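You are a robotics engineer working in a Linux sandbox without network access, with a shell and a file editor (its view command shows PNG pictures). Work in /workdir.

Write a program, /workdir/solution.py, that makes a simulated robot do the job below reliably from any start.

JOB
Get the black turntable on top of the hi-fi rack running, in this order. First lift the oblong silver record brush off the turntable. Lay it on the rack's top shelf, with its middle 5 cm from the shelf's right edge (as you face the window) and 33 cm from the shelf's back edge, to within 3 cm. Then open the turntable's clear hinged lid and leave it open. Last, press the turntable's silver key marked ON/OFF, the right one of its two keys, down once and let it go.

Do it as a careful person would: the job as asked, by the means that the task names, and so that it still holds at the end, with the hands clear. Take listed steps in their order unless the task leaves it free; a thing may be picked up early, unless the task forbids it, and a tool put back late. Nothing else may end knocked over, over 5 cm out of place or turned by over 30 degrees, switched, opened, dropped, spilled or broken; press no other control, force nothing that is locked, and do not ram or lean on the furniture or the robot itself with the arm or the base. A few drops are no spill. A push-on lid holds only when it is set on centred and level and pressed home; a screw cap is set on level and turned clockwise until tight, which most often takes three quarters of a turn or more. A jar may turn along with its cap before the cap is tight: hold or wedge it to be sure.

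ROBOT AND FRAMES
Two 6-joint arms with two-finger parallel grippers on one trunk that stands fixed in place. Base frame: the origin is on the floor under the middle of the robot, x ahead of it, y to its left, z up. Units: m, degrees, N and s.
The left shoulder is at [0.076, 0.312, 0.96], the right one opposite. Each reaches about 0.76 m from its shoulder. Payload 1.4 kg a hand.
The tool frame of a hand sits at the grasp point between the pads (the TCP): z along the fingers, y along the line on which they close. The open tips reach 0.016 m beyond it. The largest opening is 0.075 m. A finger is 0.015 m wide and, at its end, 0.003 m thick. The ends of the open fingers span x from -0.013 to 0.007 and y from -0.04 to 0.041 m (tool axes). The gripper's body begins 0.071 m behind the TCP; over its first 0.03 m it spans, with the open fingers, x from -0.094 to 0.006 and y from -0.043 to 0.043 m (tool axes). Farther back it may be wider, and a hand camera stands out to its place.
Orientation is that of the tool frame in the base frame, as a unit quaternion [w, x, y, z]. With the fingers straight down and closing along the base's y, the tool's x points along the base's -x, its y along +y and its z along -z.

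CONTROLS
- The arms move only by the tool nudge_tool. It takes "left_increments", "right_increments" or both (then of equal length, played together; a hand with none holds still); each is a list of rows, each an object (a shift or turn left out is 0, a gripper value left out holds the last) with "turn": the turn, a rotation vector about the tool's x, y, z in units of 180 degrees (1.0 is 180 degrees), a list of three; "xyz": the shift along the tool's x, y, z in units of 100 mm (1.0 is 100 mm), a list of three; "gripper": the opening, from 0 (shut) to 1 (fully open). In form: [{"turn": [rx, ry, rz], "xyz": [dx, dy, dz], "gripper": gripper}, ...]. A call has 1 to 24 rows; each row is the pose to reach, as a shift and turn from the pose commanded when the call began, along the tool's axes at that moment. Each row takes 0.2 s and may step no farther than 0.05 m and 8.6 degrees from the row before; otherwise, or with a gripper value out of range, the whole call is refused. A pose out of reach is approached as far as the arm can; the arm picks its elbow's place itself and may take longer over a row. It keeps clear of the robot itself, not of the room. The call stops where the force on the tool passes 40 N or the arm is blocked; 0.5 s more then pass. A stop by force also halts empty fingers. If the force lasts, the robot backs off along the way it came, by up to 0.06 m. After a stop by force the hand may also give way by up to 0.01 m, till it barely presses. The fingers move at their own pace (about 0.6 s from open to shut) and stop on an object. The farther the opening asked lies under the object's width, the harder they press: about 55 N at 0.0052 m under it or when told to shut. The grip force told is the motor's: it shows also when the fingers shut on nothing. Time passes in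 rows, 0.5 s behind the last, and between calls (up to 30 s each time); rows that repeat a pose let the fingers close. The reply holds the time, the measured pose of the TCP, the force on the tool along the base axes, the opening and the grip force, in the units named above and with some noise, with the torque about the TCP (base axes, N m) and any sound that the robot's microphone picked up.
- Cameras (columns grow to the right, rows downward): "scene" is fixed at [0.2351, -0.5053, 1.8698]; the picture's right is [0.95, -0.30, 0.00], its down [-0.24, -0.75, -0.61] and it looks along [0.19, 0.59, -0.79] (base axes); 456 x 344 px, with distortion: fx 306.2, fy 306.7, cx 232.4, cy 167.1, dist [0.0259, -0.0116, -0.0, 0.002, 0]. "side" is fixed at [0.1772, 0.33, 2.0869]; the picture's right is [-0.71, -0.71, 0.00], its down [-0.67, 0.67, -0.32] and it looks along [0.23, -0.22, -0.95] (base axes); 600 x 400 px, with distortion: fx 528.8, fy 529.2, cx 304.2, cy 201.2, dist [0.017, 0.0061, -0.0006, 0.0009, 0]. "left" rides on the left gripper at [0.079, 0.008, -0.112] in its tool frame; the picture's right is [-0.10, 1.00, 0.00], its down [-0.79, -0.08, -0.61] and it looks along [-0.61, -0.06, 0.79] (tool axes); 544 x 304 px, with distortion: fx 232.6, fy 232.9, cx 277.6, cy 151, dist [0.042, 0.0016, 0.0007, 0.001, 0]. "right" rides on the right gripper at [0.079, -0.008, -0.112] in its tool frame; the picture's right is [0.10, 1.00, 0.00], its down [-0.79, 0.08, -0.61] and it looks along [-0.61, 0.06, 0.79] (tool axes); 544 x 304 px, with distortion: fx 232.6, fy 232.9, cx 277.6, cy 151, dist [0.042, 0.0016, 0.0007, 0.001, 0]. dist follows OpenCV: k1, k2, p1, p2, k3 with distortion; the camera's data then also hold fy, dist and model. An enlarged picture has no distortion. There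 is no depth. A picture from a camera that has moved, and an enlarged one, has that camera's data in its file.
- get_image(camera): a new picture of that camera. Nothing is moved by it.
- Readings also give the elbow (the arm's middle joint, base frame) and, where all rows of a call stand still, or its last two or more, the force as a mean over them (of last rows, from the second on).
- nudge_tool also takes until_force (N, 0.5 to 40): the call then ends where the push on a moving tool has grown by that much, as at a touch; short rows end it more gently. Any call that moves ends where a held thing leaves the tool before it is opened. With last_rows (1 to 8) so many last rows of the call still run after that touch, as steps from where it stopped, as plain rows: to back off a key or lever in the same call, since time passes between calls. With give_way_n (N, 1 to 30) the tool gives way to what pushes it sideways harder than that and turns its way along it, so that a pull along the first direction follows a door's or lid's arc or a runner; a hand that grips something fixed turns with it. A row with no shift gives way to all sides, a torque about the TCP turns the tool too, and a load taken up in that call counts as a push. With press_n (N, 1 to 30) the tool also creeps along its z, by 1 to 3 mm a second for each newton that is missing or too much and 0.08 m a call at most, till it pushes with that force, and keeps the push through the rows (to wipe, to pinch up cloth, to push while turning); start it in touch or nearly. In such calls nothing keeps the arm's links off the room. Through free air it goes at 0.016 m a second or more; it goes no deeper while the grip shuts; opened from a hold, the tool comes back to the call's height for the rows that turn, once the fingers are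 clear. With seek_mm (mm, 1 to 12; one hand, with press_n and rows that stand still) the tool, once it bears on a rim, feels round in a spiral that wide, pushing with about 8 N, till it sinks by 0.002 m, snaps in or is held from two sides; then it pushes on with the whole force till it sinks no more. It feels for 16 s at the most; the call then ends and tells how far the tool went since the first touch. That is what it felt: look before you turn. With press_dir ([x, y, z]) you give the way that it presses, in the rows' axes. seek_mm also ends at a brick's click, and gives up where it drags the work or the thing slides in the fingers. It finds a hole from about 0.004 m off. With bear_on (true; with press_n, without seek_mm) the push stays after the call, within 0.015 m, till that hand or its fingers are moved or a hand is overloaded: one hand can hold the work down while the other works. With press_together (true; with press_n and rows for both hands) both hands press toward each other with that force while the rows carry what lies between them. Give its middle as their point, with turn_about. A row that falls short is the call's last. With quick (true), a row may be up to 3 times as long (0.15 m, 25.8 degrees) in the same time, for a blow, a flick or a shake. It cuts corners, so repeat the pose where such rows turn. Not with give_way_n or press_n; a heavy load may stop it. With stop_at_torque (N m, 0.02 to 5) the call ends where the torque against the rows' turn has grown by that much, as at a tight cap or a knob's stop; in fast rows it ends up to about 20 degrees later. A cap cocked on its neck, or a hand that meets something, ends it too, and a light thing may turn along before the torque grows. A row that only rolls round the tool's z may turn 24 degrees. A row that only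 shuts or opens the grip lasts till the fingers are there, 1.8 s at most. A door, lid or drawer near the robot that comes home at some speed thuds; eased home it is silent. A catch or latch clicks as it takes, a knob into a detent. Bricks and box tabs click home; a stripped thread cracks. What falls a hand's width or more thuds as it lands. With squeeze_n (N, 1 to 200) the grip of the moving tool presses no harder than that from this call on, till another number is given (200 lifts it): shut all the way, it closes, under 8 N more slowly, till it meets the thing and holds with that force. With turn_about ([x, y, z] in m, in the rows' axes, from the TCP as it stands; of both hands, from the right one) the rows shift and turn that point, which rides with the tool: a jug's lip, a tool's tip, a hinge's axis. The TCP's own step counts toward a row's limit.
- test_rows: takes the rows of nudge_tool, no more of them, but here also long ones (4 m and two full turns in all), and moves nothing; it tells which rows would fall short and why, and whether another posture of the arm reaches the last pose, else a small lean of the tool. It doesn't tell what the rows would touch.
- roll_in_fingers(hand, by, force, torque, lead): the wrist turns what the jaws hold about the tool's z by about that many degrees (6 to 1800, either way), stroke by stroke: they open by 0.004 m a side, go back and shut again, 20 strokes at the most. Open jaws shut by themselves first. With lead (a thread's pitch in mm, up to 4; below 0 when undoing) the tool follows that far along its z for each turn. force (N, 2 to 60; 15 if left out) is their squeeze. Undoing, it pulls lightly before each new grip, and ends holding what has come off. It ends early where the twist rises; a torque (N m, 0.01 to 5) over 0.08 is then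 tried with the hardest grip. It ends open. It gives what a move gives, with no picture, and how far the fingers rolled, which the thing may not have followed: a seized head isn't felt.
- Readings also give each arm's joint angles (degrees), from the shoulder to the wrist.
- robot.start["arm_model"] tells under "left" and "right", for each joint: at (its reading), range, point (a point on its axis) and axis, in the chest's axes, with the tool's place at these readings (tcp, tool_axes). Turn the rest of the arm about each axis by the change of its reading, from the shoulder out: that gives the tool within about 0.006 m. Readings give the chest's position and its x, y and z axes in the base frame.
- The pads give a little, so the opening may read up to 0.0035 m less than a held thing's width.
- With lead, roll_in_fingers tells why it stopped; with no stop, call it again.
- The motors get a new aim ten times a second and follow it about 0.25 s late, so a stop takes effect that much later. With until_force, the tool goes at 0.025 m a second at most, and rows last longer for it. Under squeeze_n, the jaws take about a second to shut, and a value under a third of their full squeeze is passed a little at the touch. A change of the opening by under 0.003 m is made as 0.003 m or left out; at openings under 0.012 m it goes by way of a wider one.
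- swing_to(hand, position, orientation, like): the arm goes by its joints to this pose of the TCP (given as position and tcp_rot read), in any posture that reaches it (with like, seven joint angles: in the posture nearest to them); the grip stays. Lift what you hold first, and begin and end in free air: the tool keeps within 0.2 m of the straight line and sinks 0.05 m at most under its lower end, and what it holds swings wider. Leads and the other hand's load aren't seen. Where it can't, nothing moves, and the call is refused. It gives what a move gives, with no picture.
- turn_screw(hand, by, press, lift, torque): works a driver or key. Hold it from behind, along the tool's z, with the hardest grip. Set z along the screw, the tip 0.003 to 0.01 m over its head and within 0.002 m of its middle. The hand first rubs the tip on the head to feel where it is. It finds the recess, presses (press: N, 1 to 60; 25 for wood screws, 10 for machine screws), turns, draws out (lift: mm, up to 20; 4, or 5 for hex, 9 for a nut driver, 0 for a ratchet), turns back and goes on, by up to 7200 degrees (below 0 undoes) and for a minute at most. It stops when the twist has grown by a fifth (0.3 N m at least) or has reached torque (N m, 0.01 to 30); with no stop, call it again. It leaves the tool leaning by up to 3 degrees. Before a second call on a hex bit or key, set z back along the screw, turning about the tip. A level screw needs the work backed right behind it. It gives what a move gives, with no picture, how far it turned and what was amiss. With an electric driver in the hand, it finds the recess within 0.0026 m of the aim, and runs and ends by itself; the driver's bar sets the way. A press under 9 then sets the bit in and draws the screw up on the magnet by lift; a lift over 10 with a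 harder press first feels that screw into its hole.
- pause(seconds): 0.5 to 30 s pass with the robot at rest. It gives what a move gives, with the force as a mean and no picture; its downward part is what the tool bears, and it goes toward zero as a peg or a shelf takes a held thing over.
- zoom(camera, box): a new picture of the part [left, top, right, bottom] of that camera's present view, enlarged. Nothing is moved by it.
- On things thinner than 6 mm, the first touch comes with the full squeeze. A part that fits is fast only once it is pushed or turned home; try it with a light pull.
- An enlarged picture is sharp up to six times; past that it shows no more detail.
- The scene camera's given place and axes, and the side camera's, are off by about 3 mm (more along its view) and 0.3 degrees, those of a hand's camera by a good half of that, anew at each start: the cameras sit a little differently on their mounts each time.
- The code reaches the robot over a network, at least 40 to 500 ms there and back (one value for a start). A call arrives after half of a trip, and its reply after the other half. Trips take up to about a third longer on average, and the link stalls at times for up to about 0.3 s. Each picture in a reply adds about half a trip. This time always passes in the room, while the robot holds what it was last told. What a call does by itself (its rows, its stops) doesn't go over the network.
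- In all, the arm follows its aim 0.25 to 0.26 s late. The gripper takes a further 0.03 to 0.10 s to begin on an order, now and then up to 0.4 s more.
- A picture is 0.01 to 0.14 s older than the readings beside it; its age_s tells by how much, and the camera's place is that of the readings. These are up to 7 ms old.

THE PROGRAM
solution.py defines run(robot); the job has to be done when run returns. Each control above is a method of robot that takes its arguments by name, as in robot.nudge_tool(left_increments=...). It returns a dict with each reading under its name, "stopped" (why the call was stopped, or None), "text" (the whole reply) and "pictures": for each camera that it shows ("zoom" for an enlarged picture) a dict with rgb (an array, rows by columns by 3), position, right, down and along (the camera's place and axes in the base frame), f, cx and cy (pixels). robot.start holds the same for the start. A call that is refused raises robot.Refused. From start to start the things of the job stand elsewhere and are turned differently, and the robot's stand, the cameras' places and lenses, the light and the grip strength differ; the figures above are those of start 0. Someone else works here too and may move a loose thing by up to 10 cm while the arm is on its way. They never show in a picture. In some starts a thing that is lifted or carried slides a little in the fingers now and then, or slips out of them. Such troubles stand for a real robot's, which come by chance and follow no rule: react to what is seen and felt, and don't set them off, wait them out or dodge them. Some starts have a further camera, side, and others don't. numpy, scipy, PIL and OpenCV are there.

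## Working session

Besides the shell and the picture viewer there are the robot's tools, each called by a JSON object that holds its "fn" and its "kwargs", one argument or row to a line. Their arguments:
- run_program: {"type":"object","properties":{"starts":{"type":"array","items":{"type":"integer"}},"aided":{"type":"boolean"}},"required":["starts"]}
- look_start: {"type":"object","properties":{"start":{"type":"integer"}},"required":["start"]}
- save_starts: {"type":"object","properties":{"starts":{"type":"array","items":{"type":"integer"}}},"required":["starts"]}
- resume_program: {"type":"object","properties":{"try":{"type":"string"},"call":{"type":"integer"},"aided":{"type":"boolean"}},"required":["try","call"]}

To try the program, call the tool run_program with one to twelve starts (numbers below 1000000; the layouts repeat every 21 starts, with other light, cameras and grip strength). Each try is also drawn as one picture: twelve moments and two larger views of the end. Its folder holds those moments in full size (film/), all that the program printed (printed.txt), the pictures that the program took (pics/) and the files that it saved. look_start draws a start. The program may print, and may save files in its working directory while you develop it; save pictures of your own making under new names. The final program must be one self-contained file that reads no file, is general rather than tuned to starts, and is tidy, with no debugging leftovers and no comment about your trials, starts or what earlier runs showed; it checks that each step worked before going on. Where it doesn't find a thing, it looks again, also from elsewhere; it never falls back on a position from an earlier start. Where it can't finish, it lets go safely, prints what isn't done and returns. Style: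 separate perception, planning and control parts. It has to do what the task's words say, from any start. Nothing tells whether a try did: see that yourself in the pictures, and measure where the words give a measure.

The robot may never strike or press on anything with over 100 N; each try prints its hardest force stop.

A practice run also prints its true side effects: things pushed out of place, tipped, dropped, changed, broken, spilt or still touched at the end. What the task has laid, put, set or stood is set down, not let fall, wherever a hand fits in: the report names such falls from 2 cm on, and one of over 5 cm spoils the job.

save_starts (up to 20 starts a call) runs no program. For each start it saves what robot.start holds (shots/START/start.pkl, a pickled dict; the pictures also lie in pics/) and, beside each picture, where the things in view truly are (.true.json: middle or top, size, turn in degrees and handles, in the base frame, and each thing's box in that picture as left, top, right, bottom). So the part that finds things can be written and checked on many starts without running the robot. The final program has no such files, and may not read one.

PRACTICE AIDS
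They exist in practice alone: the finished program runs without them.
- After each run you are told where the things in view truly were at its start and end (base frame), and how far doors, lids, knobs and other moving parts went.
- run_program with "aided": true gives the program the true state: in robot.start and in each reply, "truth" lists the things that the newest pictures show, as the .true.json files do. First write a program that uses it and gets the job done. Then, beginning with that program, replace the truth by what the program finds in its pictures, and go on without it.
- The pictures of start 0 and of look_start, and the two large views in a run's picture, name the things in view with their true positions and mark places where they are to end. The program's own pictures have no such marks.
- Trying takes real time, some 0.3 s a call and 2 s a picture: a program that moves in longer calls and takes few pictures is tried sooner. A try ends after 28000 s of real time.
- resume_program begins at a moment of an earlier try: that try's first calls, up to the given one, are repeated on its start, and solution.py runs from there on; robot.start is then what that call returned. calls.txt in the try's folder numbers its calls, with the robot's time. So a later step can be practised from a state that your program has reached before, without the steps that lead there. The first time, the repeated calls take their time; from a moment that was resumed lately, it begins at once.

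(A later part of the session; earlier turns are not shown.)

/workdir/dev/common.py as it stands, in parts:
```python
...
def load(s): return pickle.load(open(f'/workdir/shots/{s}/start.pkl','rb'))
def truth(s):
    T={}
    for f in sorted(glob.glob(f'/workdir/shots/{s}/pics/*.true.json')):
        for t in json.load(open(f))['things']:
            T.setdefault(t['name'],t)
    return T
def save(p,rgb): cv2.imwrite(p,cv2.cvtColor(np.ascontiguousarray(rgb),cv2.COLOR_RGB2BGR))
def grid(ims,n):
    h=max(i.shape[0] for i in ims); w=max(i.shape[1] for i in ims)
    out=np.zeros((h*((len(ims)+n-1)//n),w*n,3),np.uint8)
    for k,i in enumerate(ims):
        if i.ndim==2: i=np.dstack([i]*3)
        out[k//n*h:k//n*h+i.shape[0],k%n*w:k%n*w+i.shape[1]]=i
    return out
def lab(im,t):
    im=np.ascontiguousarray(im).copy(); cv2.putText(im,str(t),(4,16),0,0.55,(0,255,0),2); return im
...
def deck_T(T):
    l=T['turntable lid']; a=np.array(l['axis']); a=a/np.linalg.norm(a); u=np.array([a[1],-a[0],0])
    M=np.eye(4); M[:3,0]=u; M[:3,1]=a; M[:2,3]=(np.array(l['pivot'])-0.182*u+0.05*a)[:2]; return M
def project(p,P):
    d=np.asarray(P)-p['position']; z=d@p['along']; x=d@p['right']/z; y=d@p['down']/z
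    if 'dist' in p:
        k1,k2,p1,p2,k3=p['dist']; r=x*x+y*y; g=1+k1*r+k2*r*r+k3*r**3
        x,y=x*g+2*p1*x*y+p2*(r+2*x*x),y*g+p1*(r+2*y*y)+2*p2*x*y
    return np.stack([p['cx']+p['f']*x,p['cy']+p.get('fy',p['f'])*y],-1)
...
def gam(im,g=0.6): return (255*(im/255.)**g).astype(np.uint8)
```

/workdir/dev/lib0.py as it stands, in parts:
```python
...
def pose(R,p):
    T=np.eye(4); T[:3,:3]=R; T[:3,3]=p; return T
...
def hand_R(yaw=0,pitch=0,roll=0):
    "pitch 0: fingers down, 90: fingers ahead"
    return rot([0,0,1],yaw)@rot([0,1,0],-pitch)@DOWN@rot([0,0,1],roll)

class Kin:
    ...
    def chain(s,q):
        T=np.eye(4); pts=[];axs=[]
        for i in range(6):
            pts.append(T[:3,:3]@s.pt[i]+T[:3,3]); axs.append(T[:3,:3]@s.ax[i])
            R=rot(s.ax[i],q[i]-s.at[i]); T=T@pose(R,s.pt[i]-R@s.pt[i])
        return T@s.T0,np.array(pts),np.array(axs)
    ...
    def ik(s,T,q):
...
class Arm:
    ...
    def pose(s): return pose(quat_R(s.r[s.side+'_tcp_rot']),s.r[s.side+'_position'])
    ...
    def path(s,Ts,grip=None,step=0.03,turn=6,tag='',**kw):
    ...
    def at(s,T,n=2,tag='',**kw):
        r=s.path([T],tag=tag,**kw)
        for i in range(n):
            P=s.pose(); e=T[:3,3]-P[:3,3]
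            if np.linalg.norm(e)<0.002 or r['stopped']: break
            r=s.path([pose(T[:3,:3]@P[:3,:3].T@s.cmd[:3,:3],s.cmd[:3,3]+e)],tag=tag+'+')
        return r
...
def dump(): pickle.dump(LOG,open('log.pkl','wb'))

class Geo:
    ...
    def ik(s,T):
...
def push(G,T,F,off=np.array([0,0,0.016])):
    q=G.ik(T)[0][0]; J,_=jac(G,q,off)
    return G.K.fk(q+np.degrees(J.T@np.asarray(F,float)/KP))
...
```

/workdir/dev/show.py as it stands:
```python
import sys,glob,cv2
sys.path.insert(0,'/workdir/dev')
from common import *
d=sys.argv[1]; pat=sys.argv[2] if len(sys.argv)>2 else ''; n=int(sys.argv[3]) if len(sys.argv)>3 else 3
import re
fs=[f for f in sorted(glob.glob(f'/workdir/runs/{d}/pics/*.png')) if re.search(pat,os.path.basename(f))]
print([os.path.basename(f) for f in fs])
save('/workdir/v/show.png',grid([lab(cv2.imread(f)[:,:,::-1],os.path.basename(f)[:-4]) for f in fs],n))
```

View /workdir/v/show.png

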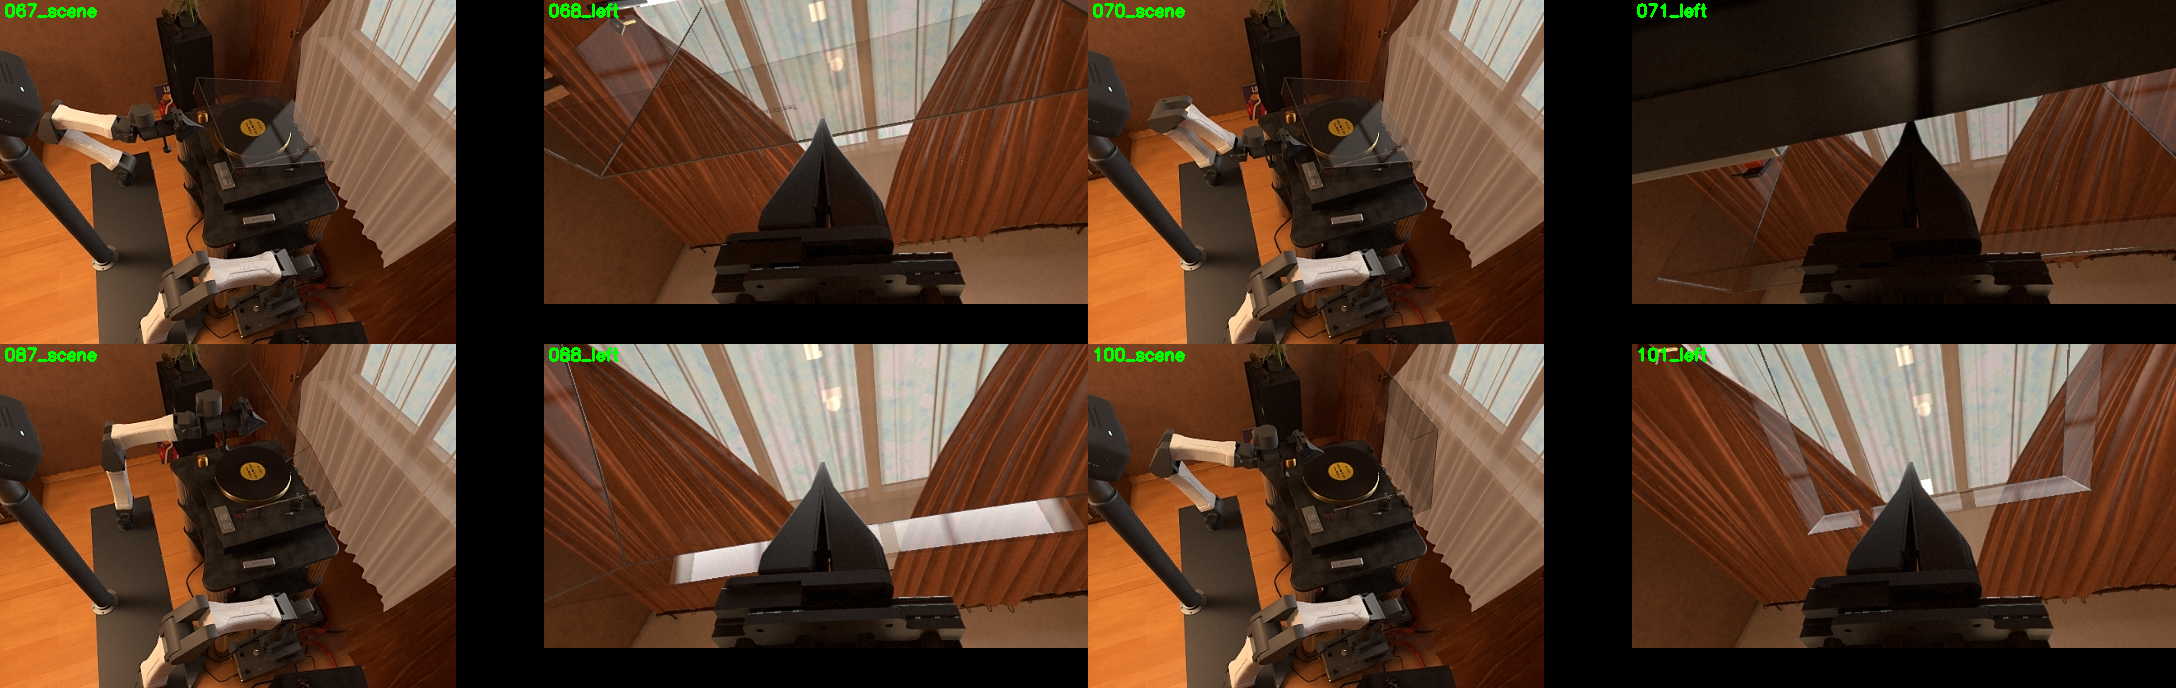

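```bash
cd /workdir; tail -3 runs/010_start0/calls.txt; cat > dev/e5.py <<'EOF'
M=pose(np.eye(3),[0.59,0.304,0]); Mi=np.linalg.inv(M)
TIP=np.array([0.007,0,0.016])
def run(robot):
    L=Arm(robot,'left')
    def tip(p,x,yaw=0,off=TIP):
        R=hand_R(yaw,p); return M@pose(R,np.array(x)-R@off)
    def key():
        r=robot.get_image(camera='scene'); print('   key',[(t['name'][16:],t['now']) for t in r['truth'] if t['name'].startswith('black turntable ') and 'now' in t and t['name'][16] in 'sp'],r['time_s'])
    P=25
    L.path([tip(60,[-0.18,-0.15,1.13]),tip(P+10,[-0.18,-0.215,1.07])],tag='high'); robot.get_image(camera='left')
    L.at(tip(P,[-0.175,-0.215,1.035]),tag='mid'); robot.get_image(camera='left')
    L.at(tip(P,[-0.175,-0.215,1.0]),tag='low'); robot.get_image(camera='left'); robot.zoom(camera='left',box=[160,30,400,164])
    T0=L.cmd.copy()
    for f in (0,3,6,9,12,16,20):
        T=T0.copy(); T[2,3]-=0.019
        r=L.path([push(L.geo,T,[0,0,-f],TIP)],step=0.004,tag='press %d'%f); print('    ',r['text'][-120:].replace('\n',' | ')); key()
    robot.get_image(camera='left')
    L.path([T0],tag='up'); key()
    L.path([tip(P+10,[-0.22,-0.215,1.07])],tag='high'); key(); key()
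    dump()
EOF
cat dev/lib0.py dev/model0.py dev/e5.py > solution.py
```

```text
80 117.5 s nudge_tool
81 117.9 s get_image
82 118.4 s get_image
```

{"fn": "resume_program", "kwargs": {
  "try": "010_start0",
  "call": 82,
  "aided": true
}}

```text
start 0: the program crashed; ended at 132 s after 12 calls; force stops 0; side effects: turntable start is still touched; picture: runs/011_start0/film.png
truly, at the start (base frame, m): carbon record brush middle [0.485, 0.108, 1.062], turned 0.0 degrees; turntable lid middle [0.571, 0.254, 1.028], turned to -0.0 degrees (shut 0.0, open 75.0); black turntable start key middle [0.415, 0.089, 0.98], slid to -0.0 (shut 0.0, open 0.002); brass weight middle [0.415, 0.436, 0.986], turned -90.0 degrees; fir cone middle [0.451, -0.478, 0.967], turned -96.0 degrees; stylus box lid middle [0.459, 0.537, 0.916], turned to -0.0 degrees (shut 0.0, open 105.0); stylus box middle [0.46, 0.537, 0.899], turned -90.0 degrees; fir cone middle [0.399, -0.605, 0.965], turned 76.0 degrees; right speaker grille middle [0.373, -0.549, 0.639], turned -102.0 degrees; black turntable speed key middle [0.415, 0.129, 0.98], slid to -0.0 (shut 0.0, open 0.002); red ornament middle [0.4, 0.001, 0.649], turned -90.0 degrees; right loudspeaker middle [0.491, -0.574, 0.638], turned -102.0 degrees; record middle [0.59, 0.304, 0.995], turned -90.0 degrees; black turntable platter middle [0.59, 0.304, 0.981], turned to -0.0 degrees (shut 0.0, open 360.0); disc player power key middle [0.398, 0.435, 0.675], slid to -0.0 (shut 0.0, open 0.002); disc player next key middle [0.398, 0.066, 0.701], slid to -0.0 (shut 0.0, open 0.002)
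truly, at the end (base frame, m): carbon record brush middle [0.486, -0.052, 0.904], turned -9.0 degrees; turntable lid middle [0.765, 0.254, 1.188], turned to 75.0 degrees (shut 0.0, open 75.0); black turntable start key middle [0.415, 0.089, 0.98], slid to -0.0 (shut 0.0, open 0.002); black turntable speed key middle [0.415, 0.129, 0.98], slid to -0.0 (shut 0.0, open 0.002); fir cone middle [0.451, -0.478, 0.967], turned -96.0 degrees; black turntable cue lever middle [0.632, 0.074, 0.985], turned to -0.0 degrees (shut 0.0, open 50.0); black turntable middle [0.577, 0.254, 0.952], turned -90.0 degrees; black turntable arm tube middle [0.686, 0.104, 1.022], turned to -0.1 degrees (shut 0.0, open 14.0); record middle [0.59, 0.304, 0.995], turned -90.0 degrees; black turntable platter middle [0.59, 0.304, 0.981], turned to -0.0 degrees (shut 0.0, open 360.0); black turntable tonearm middle [0.693, 0.104, 1.016], turned to 0.0 degrees (shut 0.0, open 51.0); fir cone middle [0.399, -0.605, 0.965], turned 76.0 degrees; brass weight middle [0.415, 0.436, 0.986], turned -90.0 degrees; right speaker grille middle [0.373, -0.549, 0.639], turned -102.0 degrees; red ornament middle [0.4, 0.001, 0.649], turned -90.0 degrees; disc player middle [0.575, 0.25, 0.698], turned -90.0 degrees
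truly, parts that move: turntable lid turns from 0 (shut) to 75 (open) degrees: -0 at the start, -0 to 75 on the way, 75 at the end; black turntable start key slides from 0 (shut) to 2 (open) mm: -0 at the start, -0 to -0 on the way, -0 at the end; stylus box lid turns from 0 (shut) to 105 (open) degrees: -0 at the start, -0 to -0 on the way, -0 at the end; black turntable speed key slides from 0 (shut) to 2 (open) mm: -0 at the start, -0 to -0 on the way, -0 at the end; black turntable platter turns from 0 (shut) to 360 (open) degrees: -0 at the start, -0 to -0 on the way, -0 at the end; disc player power key slides from 0 (shut) to 2 (open) mm: -0 at the start, -0 to -0 on the way, -0 at the end; disc player next key slides from 0 (shut) to 2 (open) mm: -0 at the start, -0 to -0 on the way, -0 at the end; black turntable cue lever turns from 0 (shut) to 50 (open) degrees: -0 at the start, -0 to -0 on the way, -0 at the end
high tip [ 413.8   91.9 1072.5] F [-0.2 -0.3  0.2] read [-1.1, 0.7, -2.7] pitch 35 [75.0]  
mid tip [ 416.8   88.3 1037.7] F [ 0.1 -0.  -0.3] read [-6.5, 4.6, -4.0] pitch 25 [75.0]  
mid+ tip [ 421.1   88.8 1036.9] F [-0.3 -0.1  0.1] read [-4.3, 3.0, -3.3] pitch 25 [75.0]  
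low tip [417.9  90.  996.8] F [-0.3 -0.1  1.8] read [4.9, -4.2, 3.1] pitch 24 [75.0]  
low+ tip [ 419.1   88.5 1000. ] F [-0.3 -0.   2.5] read [-3.8, 2.4, -3.5] pitch 24 [75.0]  
low+ tip [ 421.8   87.6 1004.7] F [-0.1  0.1  2. ] read [-4.5, 3.8, -3.4] pitch 25 [75.0]  
press 0 tip [423.2  86.7 987.6] F [0.  0.  1.5] read [5.9, -4.5, 3.2] pitch 25 [75.0]  
     of: [150.0, -90.0] | chest position: [-0.0, -0.0001, 0.96] | chest axes: [[1.0, 0.0, 0.0], [0.0, 1.0, 0.0], [0.0, 0.0, 1.0]]
Traceback (most recent call last):
  File "solution.py", line 154, in run
    r=L.path([push(L.geo,T,[0,0,-f],TIP)],step=0.004,tag='press %d'%f); print('    ',r['text'][-120:].replace('\n',' | ')); key()
                                                                                                                            ~~~^^
  File "solution.py", line 146, in key
    r=robot.get_image(camera='scene'); print('   key',[(t['name'][16:],t['now']) for t in r['truth'] if t['name'].startswith('black turntable ') and 'now' in t and t['name'][16] in 'sp'],r['time_s'])
                                                                                                                                                                                           ~^^^^^^^^^^
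KeyError: 'time_s'
```

```bash
cd /workdir; python dev/show.py 011_start0 'left|zoom' 2; sed -i "s/,r\['time_s'\])$/)/; s/print('    ',r\['text'\]\[-120:\].replace('\\\\n',' | ')); //" dev/e5.py; cat dev/lib0.py dev/model0.py dev/e5.py > solution.py; grep -n press dev/e5.py
```

```text
['103_left.png', '106_left.png', '109_left.png', '114_left.png', '115_zoom.png']
16:        r=L.path([push(L.geo,T,[0,0,-f],TIP)],step=0.004,tag='press %d'%f); key()
```

View /workdir/v/show.png

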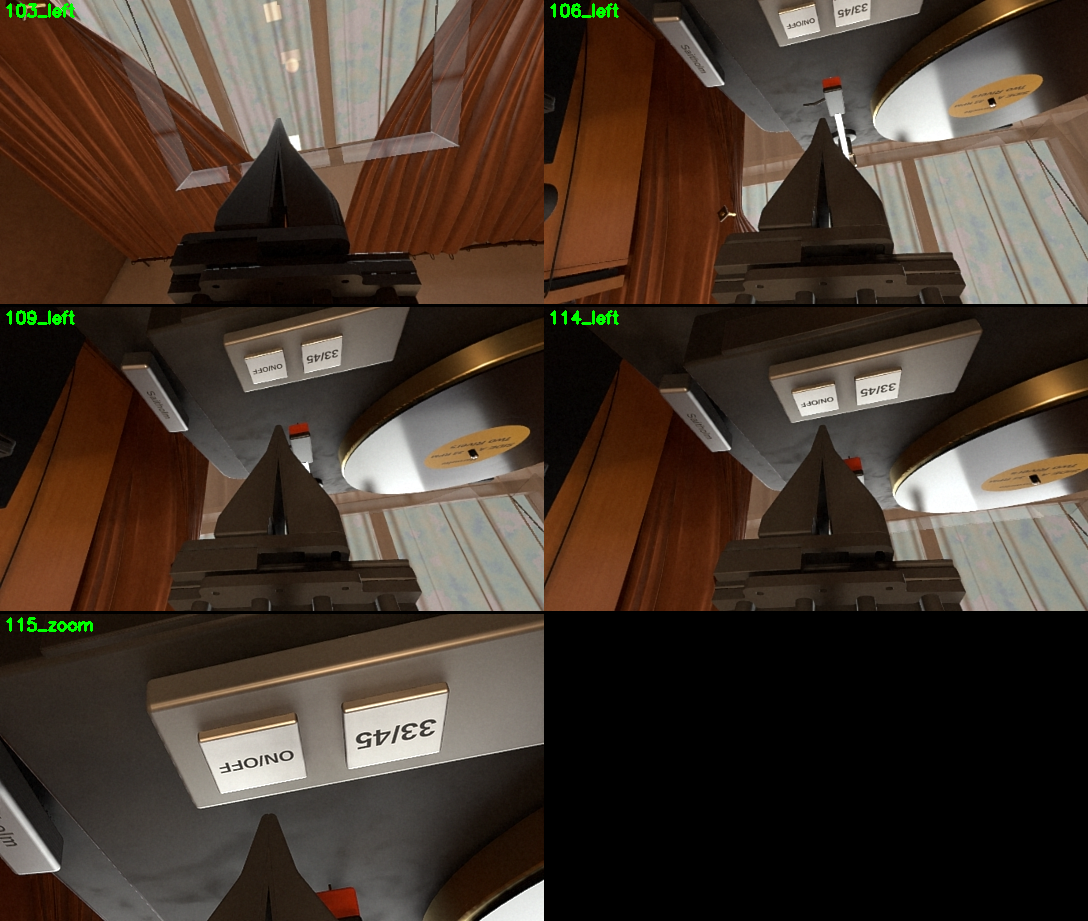

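{"fn": "resume_program", "kwargs": {
  "try": "010_start0",
  "call": 82,
  "aided": true
}}

```text
start 0: the program ran to its end; ended at 151 s after 30 calls; force stops 0; side effects: none; picture: runs/012_start0/film.png
truly, at the start (base frame, m): carbon record brush middle [0.485, 0.108, 1.062], turned 0.0 degrees; turntable lid middle [0.571, 0.254, 1.028], turned to -0.0 degrees (shut 0.0, open 75.0); black turntable start key middle [0.415, 0.089, 0.98], slid to -0.0 (shut 0.0, open 0.002); brass weight middle [0.415, 0.436, 0.986], turned -90.0 degrees; fir cone middle [0.451, -0.478, 0.967], turned -96.0 degrees; stylus box lid middle [0.459, 0.537, 0.916], turned to -0.0 degrees (shut 0.0, open 105.0); stylus box middle [0.46, 0.537, 0.899], turned -90.0 degrees; fir cone middle [0.399, -0.605, 0.965], turned 76.0 degrees; right speaker grille middle [0.373, -0.549, 0.639], turned -102.0 degrees; black turntable speed key middle [0.415, 0.129, 0.98], slid to -0.0 (shut 0.0, open 0.002); red ornament middle [0.4, 0.001, 0.649], turned -90.0 degrees; right loudspeaker middle [0.491, -0.574, 0.638], turned -102.0 degrees; record middle [0.59, 0.304, 0.995], turned -90.0 degrees; black turntable platter middle [0.59, 0.304, 0.981], turned to -0.0 degrees (shut 0.0, open 360.0); disc player power key middle [0.398, 0.435, 0.675], slid to -0.0 (shut 0.0, open 0.002); disc player next key middle [0.398, 0.066, 0.701], slid to -0.0 (shut 0.0, open 0.002)
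truly, at the end (base frame, m): carbon record brush middle [0.486, -0.052, 0.904], turned -9.0 degrees; turntable lid middle [0.765, 0.254, 1.188], turned to 75.0 degrees (shut 0.0, open 75.0); black turntable start key middle [0.415, 0.089, 0.98], slid to -0.0 (shut 0.0, open 0.002); black turntable speed key middle [0.415, 0.129, 0.98], slid to -0.0 (shut 0.0, open 0.002); fir cone middle [0.451, -0.478, 0.967], turned -96.0 degrees; black turntable cue lever middle [0.632, 0.074, 0.985], turned to -0.0 degrees (shut 0.0, open 50.0); black turntable middle [0.577, 0.254, 0.952], turned -90.0 degrees; record middle [0.59, 0.304, 0.995], turned -178.0 degrees; fir cone middle [0.399, -0.605, 0.965], turned 76.0 degrees; black turntable arm tube middle [0.686, 0.104, 1.022], turned to -0.1 degrees (shut 0.0, open 14.0); black turntable platter middle [0.59, 0.304, 0.981], turned to 2968.0 degrees (shut 0.0, open 360.0); black turntable tonearm middle [0.693, 0.104, 1.016], turned to 0.0 degrees (shut 0.0, open 51.0); right speaker grille middle [0.373, -0.549, 0.639], turned -102.0 degrees; brass weight middle [0.415, 0.436, 0.986], turned -90.0 degrees; right loudspeaker middle [0.491, -0.574, 0.638], turned -102.0 degrees; red ornament middle [0.4, 0.001, 0.649], turned -90.0 degrees
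truly, parts that move: turntable lid turns from 0 (shut) to 75 (open) degrees: -0 at the start, -0 to 75 on the way, 75 at the end; black turntable start key slides from 0 (shut) to 2 (open) mm: -0 at the start, -0 to 2 on the way, -0 at the end; stylus box lid turns from 0 (shut) to 105 (open) degrees: -0 at the start, -0 to -0 on the way, -0 at the end; black turntable speed key slides from 0 (shut) to 2 (open) mm: -0 at the start, -0 to -0 on the way, -0 at the end; black turntable platter turns from 0 (shut) to 360 (open) degrees: -0 at the start, -0 to 2968 on the way, 2968 at the end; disc player power key slides from 0 (shut) to 2 (open) mm: -0 at the start, -0 to -0 on the way, -0 at the end; disc player next key slides from 0 (shut) to 2 (open) mm: -0 at the start, -0 to -0 on the way, -0 at the end; black turntable arm tube turns from 0 (shut) to 14 (open) degrees: -0.1 at the start, -0.1 to -0.1 on the way, -0.1 at the end
high tip [ 413.2   92.1 1073.8] F [-0.  -0.4 -0.3] read [-5.5, 4.8, -6.1] pitch 35 [75.0]  
mid tip [ 418.2   89.3 1036.4] F [-0.1  0.1  0.3] read [-4.3, 2.9, -4.1] pitch 25 [75.0]  
mid+ tip [ 420.7   88.5 1037.9] F [-0.1  0.1  0.1] read [-7.7, 4.8, -5.9] pitch 25 [75.0]  
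low tip [418.2  89.9 997.2] F [-0.2 -0.   1.7] read [7.1, -6.4, 3.4] pitch 24 [75.0]  
low+ tip [418.7  89.6 999.9] F [-0.2 -0.   2.5] read [1.6, -1.0, -0.4] pitch 24 [75.0]  
low+ tip [ 422.7   87.  1006.2] F [-0.1  0.1  1.5] read [-1.2, 1.7, -0.8] pitch 26 [75.0]  
press 0 tip [423.2  86.6 987.3] F [-0.1  0.1  1.6] read [5.6, -5.4, 3.9] pitch 25 [75.0]  
   key [('start key', -0.0), ('speed key', -0.0), ('platter', -0.0)]
press 3 tip [422.9  86.6 987. ] F [-0.3  0.3 -1.3] read [2.3, -1.9, 2.4] pitch 26 [75.0]  
   key [('start key', 0.0001), ('speed key', -0.0), ('platter', 0.0)]
press 6 tip [422.7  86.7 984.9] F [-0.5  0.4 -3.5] read [-2.6, 2.7, 2.2] pitch 26 [75.0]  {'heard': 'click'}
   key [('start key', 0.0012), ('speed key', -0.0), ('platter', 117.7)]
press 9 tip [422.3  86.9 983.3] F [-0.5  0.4 -6.1] read [-4.1, 2.5, 2.3] pitch 25 [75.0]  
   key [('start key', 0.002), ('speed key', -0.0), ('platter', 521.7)]
press 12 tip [422.4  87.1 982.5] F [-0.5  0.6 -8.8] read [1.5, -0.9, 10.0] pitch 25 [75.0]  
   key [('start key', 0.002), ('speed key', -0.0), ('platter', 933.8)]
press 16 tip [421.8  87.6 981.5] F [ -0.6   0.6 -12.5] read [1.1, -1.4, 14.3] pitch 25 [75.0]  
   key [('start key', 0.002), ('speed key', -0.0), ('platter', 1377.8)]
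press 20 tip [421.   87.7 981.1] F [ -0.6   0.7 -16.4] read [0.3, -1.6, 16.5] pitch 25 [75.0]  
   key [('start key', 0.002), ('speed key', -0.0), ('platter', 1831.9)]
up tip [ 425.    86.  1010.8] F [-0.   0.2  0.2] read [3.8, -3.0, 3.3] pitch 27 [75.0]  
   key [('start key', -0.0), ('speed key', -0.0), ('platter', 2381.9)]
high tip [ 376.6   86.  1069.9] F [-0.6  0.4  1.6] read [1.9, -1.5, 1.4] pitch 34 [75.0]  
   key [('start key', -0.0), ('speed key', -0.0), ('platter', 2798.0)]
   key [('start key', -0.0), ('speed key', -0.0), ('platter', 2900.0)]
```

```bash
cd /workdir
cat > dev/crops.py <<'EOF'
import sys
from common import *
cam=sys.argv[1]; ims=[]
for s in range(int(sys.argv[2]),int(sys.argv[3])):
    S=load(s)
    if cam not in S['pictures']: continue
    p=S['pictures'][cam]; M=deck_T(truth(s))
    P=np.array([[u,v,z] for u in(-0.32,0.23) for v in(-0.42,0.31) for z in (0.886,1.05)])@M[:3,:3].T+M[:3,3]
    q=project(p,P); c=(q.min(0)+q.max(0))/2; w=(q.max(0)-q.min(0)).max()/2*0.9
    k=380/(2*w); A=np.array([[k,0,-(c[0]-w)*k],[0,k,-(c[1]-w)*k]])
    ims.append(lab(gam(cv2.warpAffine(p['rgb'],A,(380,380),flags=cv2.INTER_CUBIC),0.75),s))
save('/workdir/v/show.png',grid(ims,5))
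EOF
cd dev; python crops.py scene 0 20
```

```text
(no output)
```

View /workdir/v/show.png

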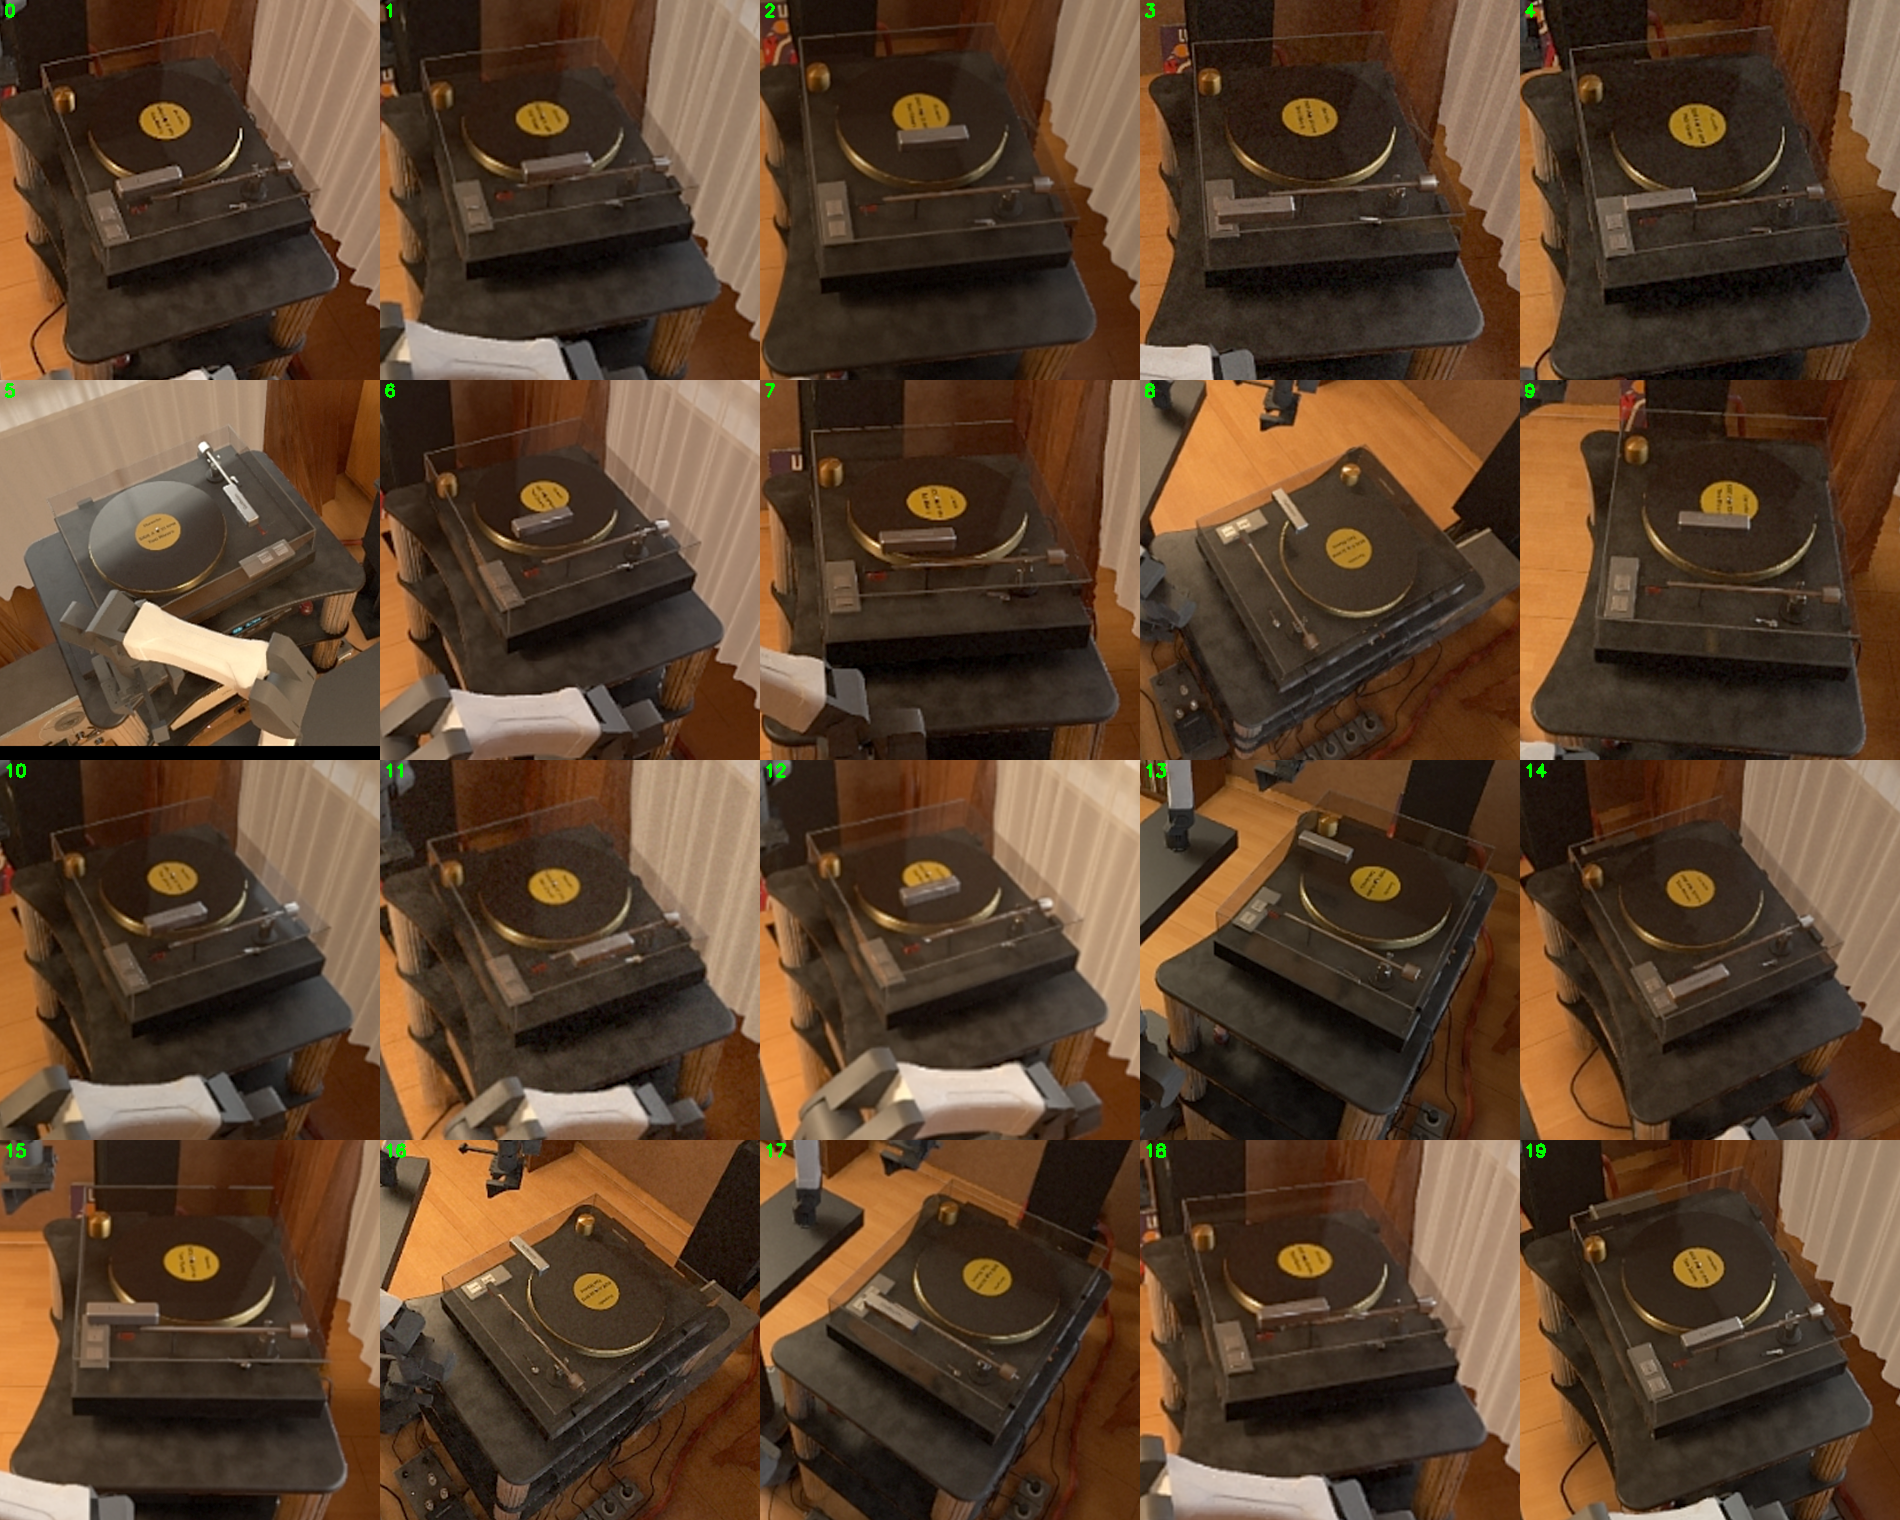

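```bash
cd /workdir/dev; python - <<'EOF'
from common import *
from lib0 import *
np.set_printoptions(precision=4,suppress=True,linewidth=170)
S=load(0)
for k in('left','right'):
    G=Geo(S,k); print(k,G.base,G.sign,G.sh,G.l1,G.l2,np.degrees(G.bend),G.l3,G.off,G.rng.tolist())
    print(G.K.chain([0,0,0,0,90,0]))
G=Geo(S,'left')
for u in(-0.24,-0.205):
  for v in (0,-0.06,-0.1):
    R=hand_R(0,90); print(u,v,G.ik(pose(R,np.array([0.59+u-0.016,0.304+v,1.0]))))
for s in range(40):
    S=load(s); M=np.linalg.inv(deck_T(truth(s)))
    print(s,[ (c,np.round((M@np.r_[S['pictures'][c]['position'],1])[:3],2).tolist(),S['pictures'][c]['rgb'].shape[1],round(S['pictures'][c]['f'])) for c in('scene','side') if c in S['pictures']])
EOF
python crops.py side 0 40
```

```text
left [0.06   0.2999 0.9191] -1.0 [0.02 0.96] 0.2639681774081293 0.25224737557256444 -13.78100307374271 0.07401491983394037 [0.044  0.     0.1663] [[-148.0, 173.0], [-88.0, 118.0], [2.0, 175.0], [-88.0, 88.0], [2.0, 178.0], [-118.0, 118.0]]
(array([[ 1.    , -0.0001, -0.0001,  0.0638],
       [ 0.0001,  1.    ,  0.0001,  0.2999],
       [ 0.0001, -0.0001,  1.    ,  1.7093],
       [ 0.    ,  0.    ,  0.    ,  1.    ]]), array([[ 0.06  ,  0.2999,  0.9191],
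       [ 0.08  ,  0.2999,  0.96  ],
       [ 0.08  ,  0.2999,  1.224 ],
       [ 0.0199,  0.2999,  1.469 ],
       [-0.0197,  0.2999,  1.543 ],
       [ 0.0199,  0.2999,  1.5783]]), array([[ 0.    ,  0.    , -1.    ],
       [-0.0001,  1.    ,  0.    ],
       [-0.0001,  1.    , -0.    ],
       [-0.0001,  1.    , -0.    ],
       [-1.    , -0.0001, -0.0001],
       [ 0.0001, -0.0001, -1.    ]]))
right [ 0.06   -0.3001  0.9191] 1.0 [0.02 0.96] 0.2640373825664968 0.2522590908387707 -13.74549290798395 0.07394491441027529 [ 0.0441 -0.      0.1663] [[-148.0, 173.0], [-88.0, 118.0], [2.0, 175.0], [-88.0, 88.0], [2.0, 178.0], [-118.0, 118.0]]
(array([[ 1.    , -0.    ,  0.0001,  0.0641],
       [ 0.    ,  1.    ,  0.    , -0.3001],
       [-0.0001, -0.    ,  1.    ,  1.7093],
       [ 0.    ,  0.    ,  0.    ,  1.    ]]), array([[ 0.06  , -0.3001,  0.9191],
       [ 0.08  , -0.3001,  0.96  ],
       [ 0.08  , -0.3001,  1.224 ],
       [ 0.0201, -0.3001,  1.4691],
       [-0.0194, -0.3001,  1.543 ],
       [ 0.0201, -0.3001,  1.5784]]), array([[ 0.    ,  0.    ,  1.    ],
       [-0.    ,  1.    ,  0.    ],
       [-0.    ,  1.    ,  0.    ],
       [-0.    ,  1.    , -0.    ],
       [ 1.    ,  0.    , -0.0001],
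       [ 0.0001,  0.    ,  1.    ]]))
-0.24 0 (array([[ -2.169 , -63.5341, 174.9864, -21.4523,  87.831 ,  -0.    ]]), array([0.0136]), array([0.4311]))
-0.24 -0.06 (array([[ 27.4478, -54.731 , 174.2574, -29.5263, 117.4478,   0.    ]]), array([0.7426]), array([0.4279]))
-0.24 -0.1 (array([[ 41.6988, -41.5534, 172.0926, -40.5392, 131.6988,   0.    ]]), array([2.9074]), array([0.4184]))
-0.205 0 (array([[ -1.6372, -42.3313, 172.2628, -39.9314,  88.3628,  -0.    ]]), array([2.7372]), array([0.4192]))
-0.205 -0.06 (array([[ 21.4043, -36.9986, 170.9701, -43.9715, 111.4043,   0.    ]]), array([4.0299]), array([0.4135]))
-0.205 -0.1 (array([[ 33.9153, -28.6822, 168.2786, -49.5964, 123.9153,   0.    ]]), array([6.7214]), array([0.4017]))
0 [('scene', [-0.35, -0.81, 1.87], 456, 306), ('side', [-0.41, 0.03, 2.09], 600, 529)]
1 [('scene', [-0.32, -0.92, 1.76], 456, 294), ('side', [0.09, 0.03, 2.11], 600, 529)]
2 [('scene', [-0.23, -0.81, 1.85], 456, 419), ('side', [-0.21, -0.14, 2.13], 600, 505)]
3 [('scene', [-0.21, -0.86, 1.8], 456, 402), ('side', [-0.4, -0.34, 2.07], 600, 489)]
4 [('scene', [-0.28, -1.04, 2.16], 456, 468), ('side', [0.19, 0.04, 2.08], 600, 528)]
5 [('scene', [-0.69, 0.15, 1.91], 456, 439), ('side', [-0.3, -0.41, 2.1], 600, 514)]
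6 [('scene', [-0.44, -0.84, 1.75], 456, 300), ('side', [0.07, 0.02, 2.1], 600, 529)]
7 [('scene', [-0.24, -1.24, 1.88], 456, 468), ('side', [-0.1, -0.07, 2.13], 600, 495)]
8 [('scene', [0.33, -0.46, 1.94], 456, 325), ('side', [-0.5, -0.11, 2.09], 600, 499)]
9 [('scene', [-0.11, -0.78, 1.88], 456, 385), ('side', [-0.42, -0.04, 2.08], 600, 529)]
10 [('scene', [-0.42, -0.83, 1.77], 456, 300), ('side', [-0.48, -0.14, 2.06], 600, 529)]
11 [('scene', [-0.52, -1.07, 2.06], 456, 429), ('side', [0.1, 0.11, 2.08], 600, 495)]
12 [('scene', [-0.44, -0.9, 1.74], 456, 299), ('side', [-0.02, 0.06, 2.12], 600, 477)]
13 [('scene', [0.21, -0.83, 1.8], 456, 333), ('side', [-0.26, -0.17, 2.14], 600, 490)]
14 [('scene', [-0.42, -0.69, 1.9], 456, 323), ('side', [-0.12, -0.05, 2.13], 600, 397)]
15 [('scene', [-0.14, -0.93, 1.78], 456, 395), ('side', [-0.08, 0.02, 2.13], 600, 452)]
16 [('scene', [0.36, -0.57, 1.85], 456, 316), ('side', [-0.4, -0.36, 2.09], 600, 489)]
17 [('scene', [0.24, -0.75, 1.86], 456, 334), ('side', [-0.26, -0.41, 2.11], 600, 529)]
18 [('scene', [-0.31, -0.94, 1.74], 456, 293), ('side', [-0.26, -0.26, 2.14], 600, 505)]
19 [('scene', [-0.44, -0.9, 2.19], 456, 450), ('side', [-0.1, -0.04, 2.13], 600, 478)]
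20 [('scene', [-0.18, -1.01, 2.15], 456, 468), ('side', [-0.27, -0.22, 2.12], 600, 511)]
21 [('scene', [-0.03, -1.02, 1.64], 456, 369), ('side', [-0.34, -0.4, 2.1], 600, 486)]
22 [('scene', [0.26, -0.78, 1.82], 456, 329), ('side', [-0.32, -0.48, 2.08], 600, 438)]
23 [('scene', [-0.79, 0.39, 2.17], 456, 468), ('side', [0.08, -0.19, 2.11], 600, 412)]
24 [('scene', [-0.07, -0.74, 1.91], 456, 379), ('side', [-0.22, -0.13, 2.13], 600, 505)]
25 [('scene', [-0.43, -0.86, 1.79], 456, 302), ('side', [-0.37, 0.14, 2.07], 600, 455)]
26 [('scene', [-0.82, 0.31, 2.2], 456, 468), ('side', [0.1, 0.06, 2.1], 600, 527)]
27 [('scene', [-0.13, -0.94, 1.71], 456, 374), ('side', [-0.08, -0.08, 2.13], 600, 529)]
28 [('scene', [-0.02, -1.2, 1.93], 456, 468), ('side', [-0.42, -0.07, 2.08], 600, 529)]
29 [('scene', [0.45, -0.01, 1.93], 456, 370), ('side', [-0.17, -0.01, 2.15], 600, 418)]
30 [('scene', [-0.33, -0.75, 1.88], 456, 424), ('side', [-0.27, -0.2, 2.12], 600, 443)]
31 [('scene', [-0.14, -1.1, 2.06], 456, 468), ('side', [-0.08, -0.3, 2.12], 600, 428)]
32 [('scene', [-0.54, 0.23, 1.97], 456, 359), ('side', [-0.32, -0.34, 2.11], 600, 508)]
33 [('scene', [-0.4, -0.89, 1.77], 456, 298), ('side', [-0.35, -0.25, 2.12], 600, 529)]
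34 [('scene', [-0.43, -0.95, 1.66], 456, 295), ('side', [-0.04, -0.27, 2.14], 600, 447)]
35 [('scene', [0.08, -0.95, 1.65], 456, 333), ('side', [-0.04, -0.4, 2.09], 600, 425)]
36 [('scene', [-0.62, -1.11, 1.97], 456, 431), ('side', [0.07, -0.42, 2.09], 600, 414)]
37 [('scene', [0.59, 0.07, 1.78], 456, 379), ('side', [-0.16, -0.46, 2.08], 600, 519)]
38 [('scene', [-0.47, -0.86, 1.77], 456, 302), ('side', [-0.06, 0.17, 2.09], 600, 437)]
39 [('scene', [-0.24, -0.88, 1.83], 456, 298), ('side', [-0.19, -0.36, 2.13], 600, 529)]
```

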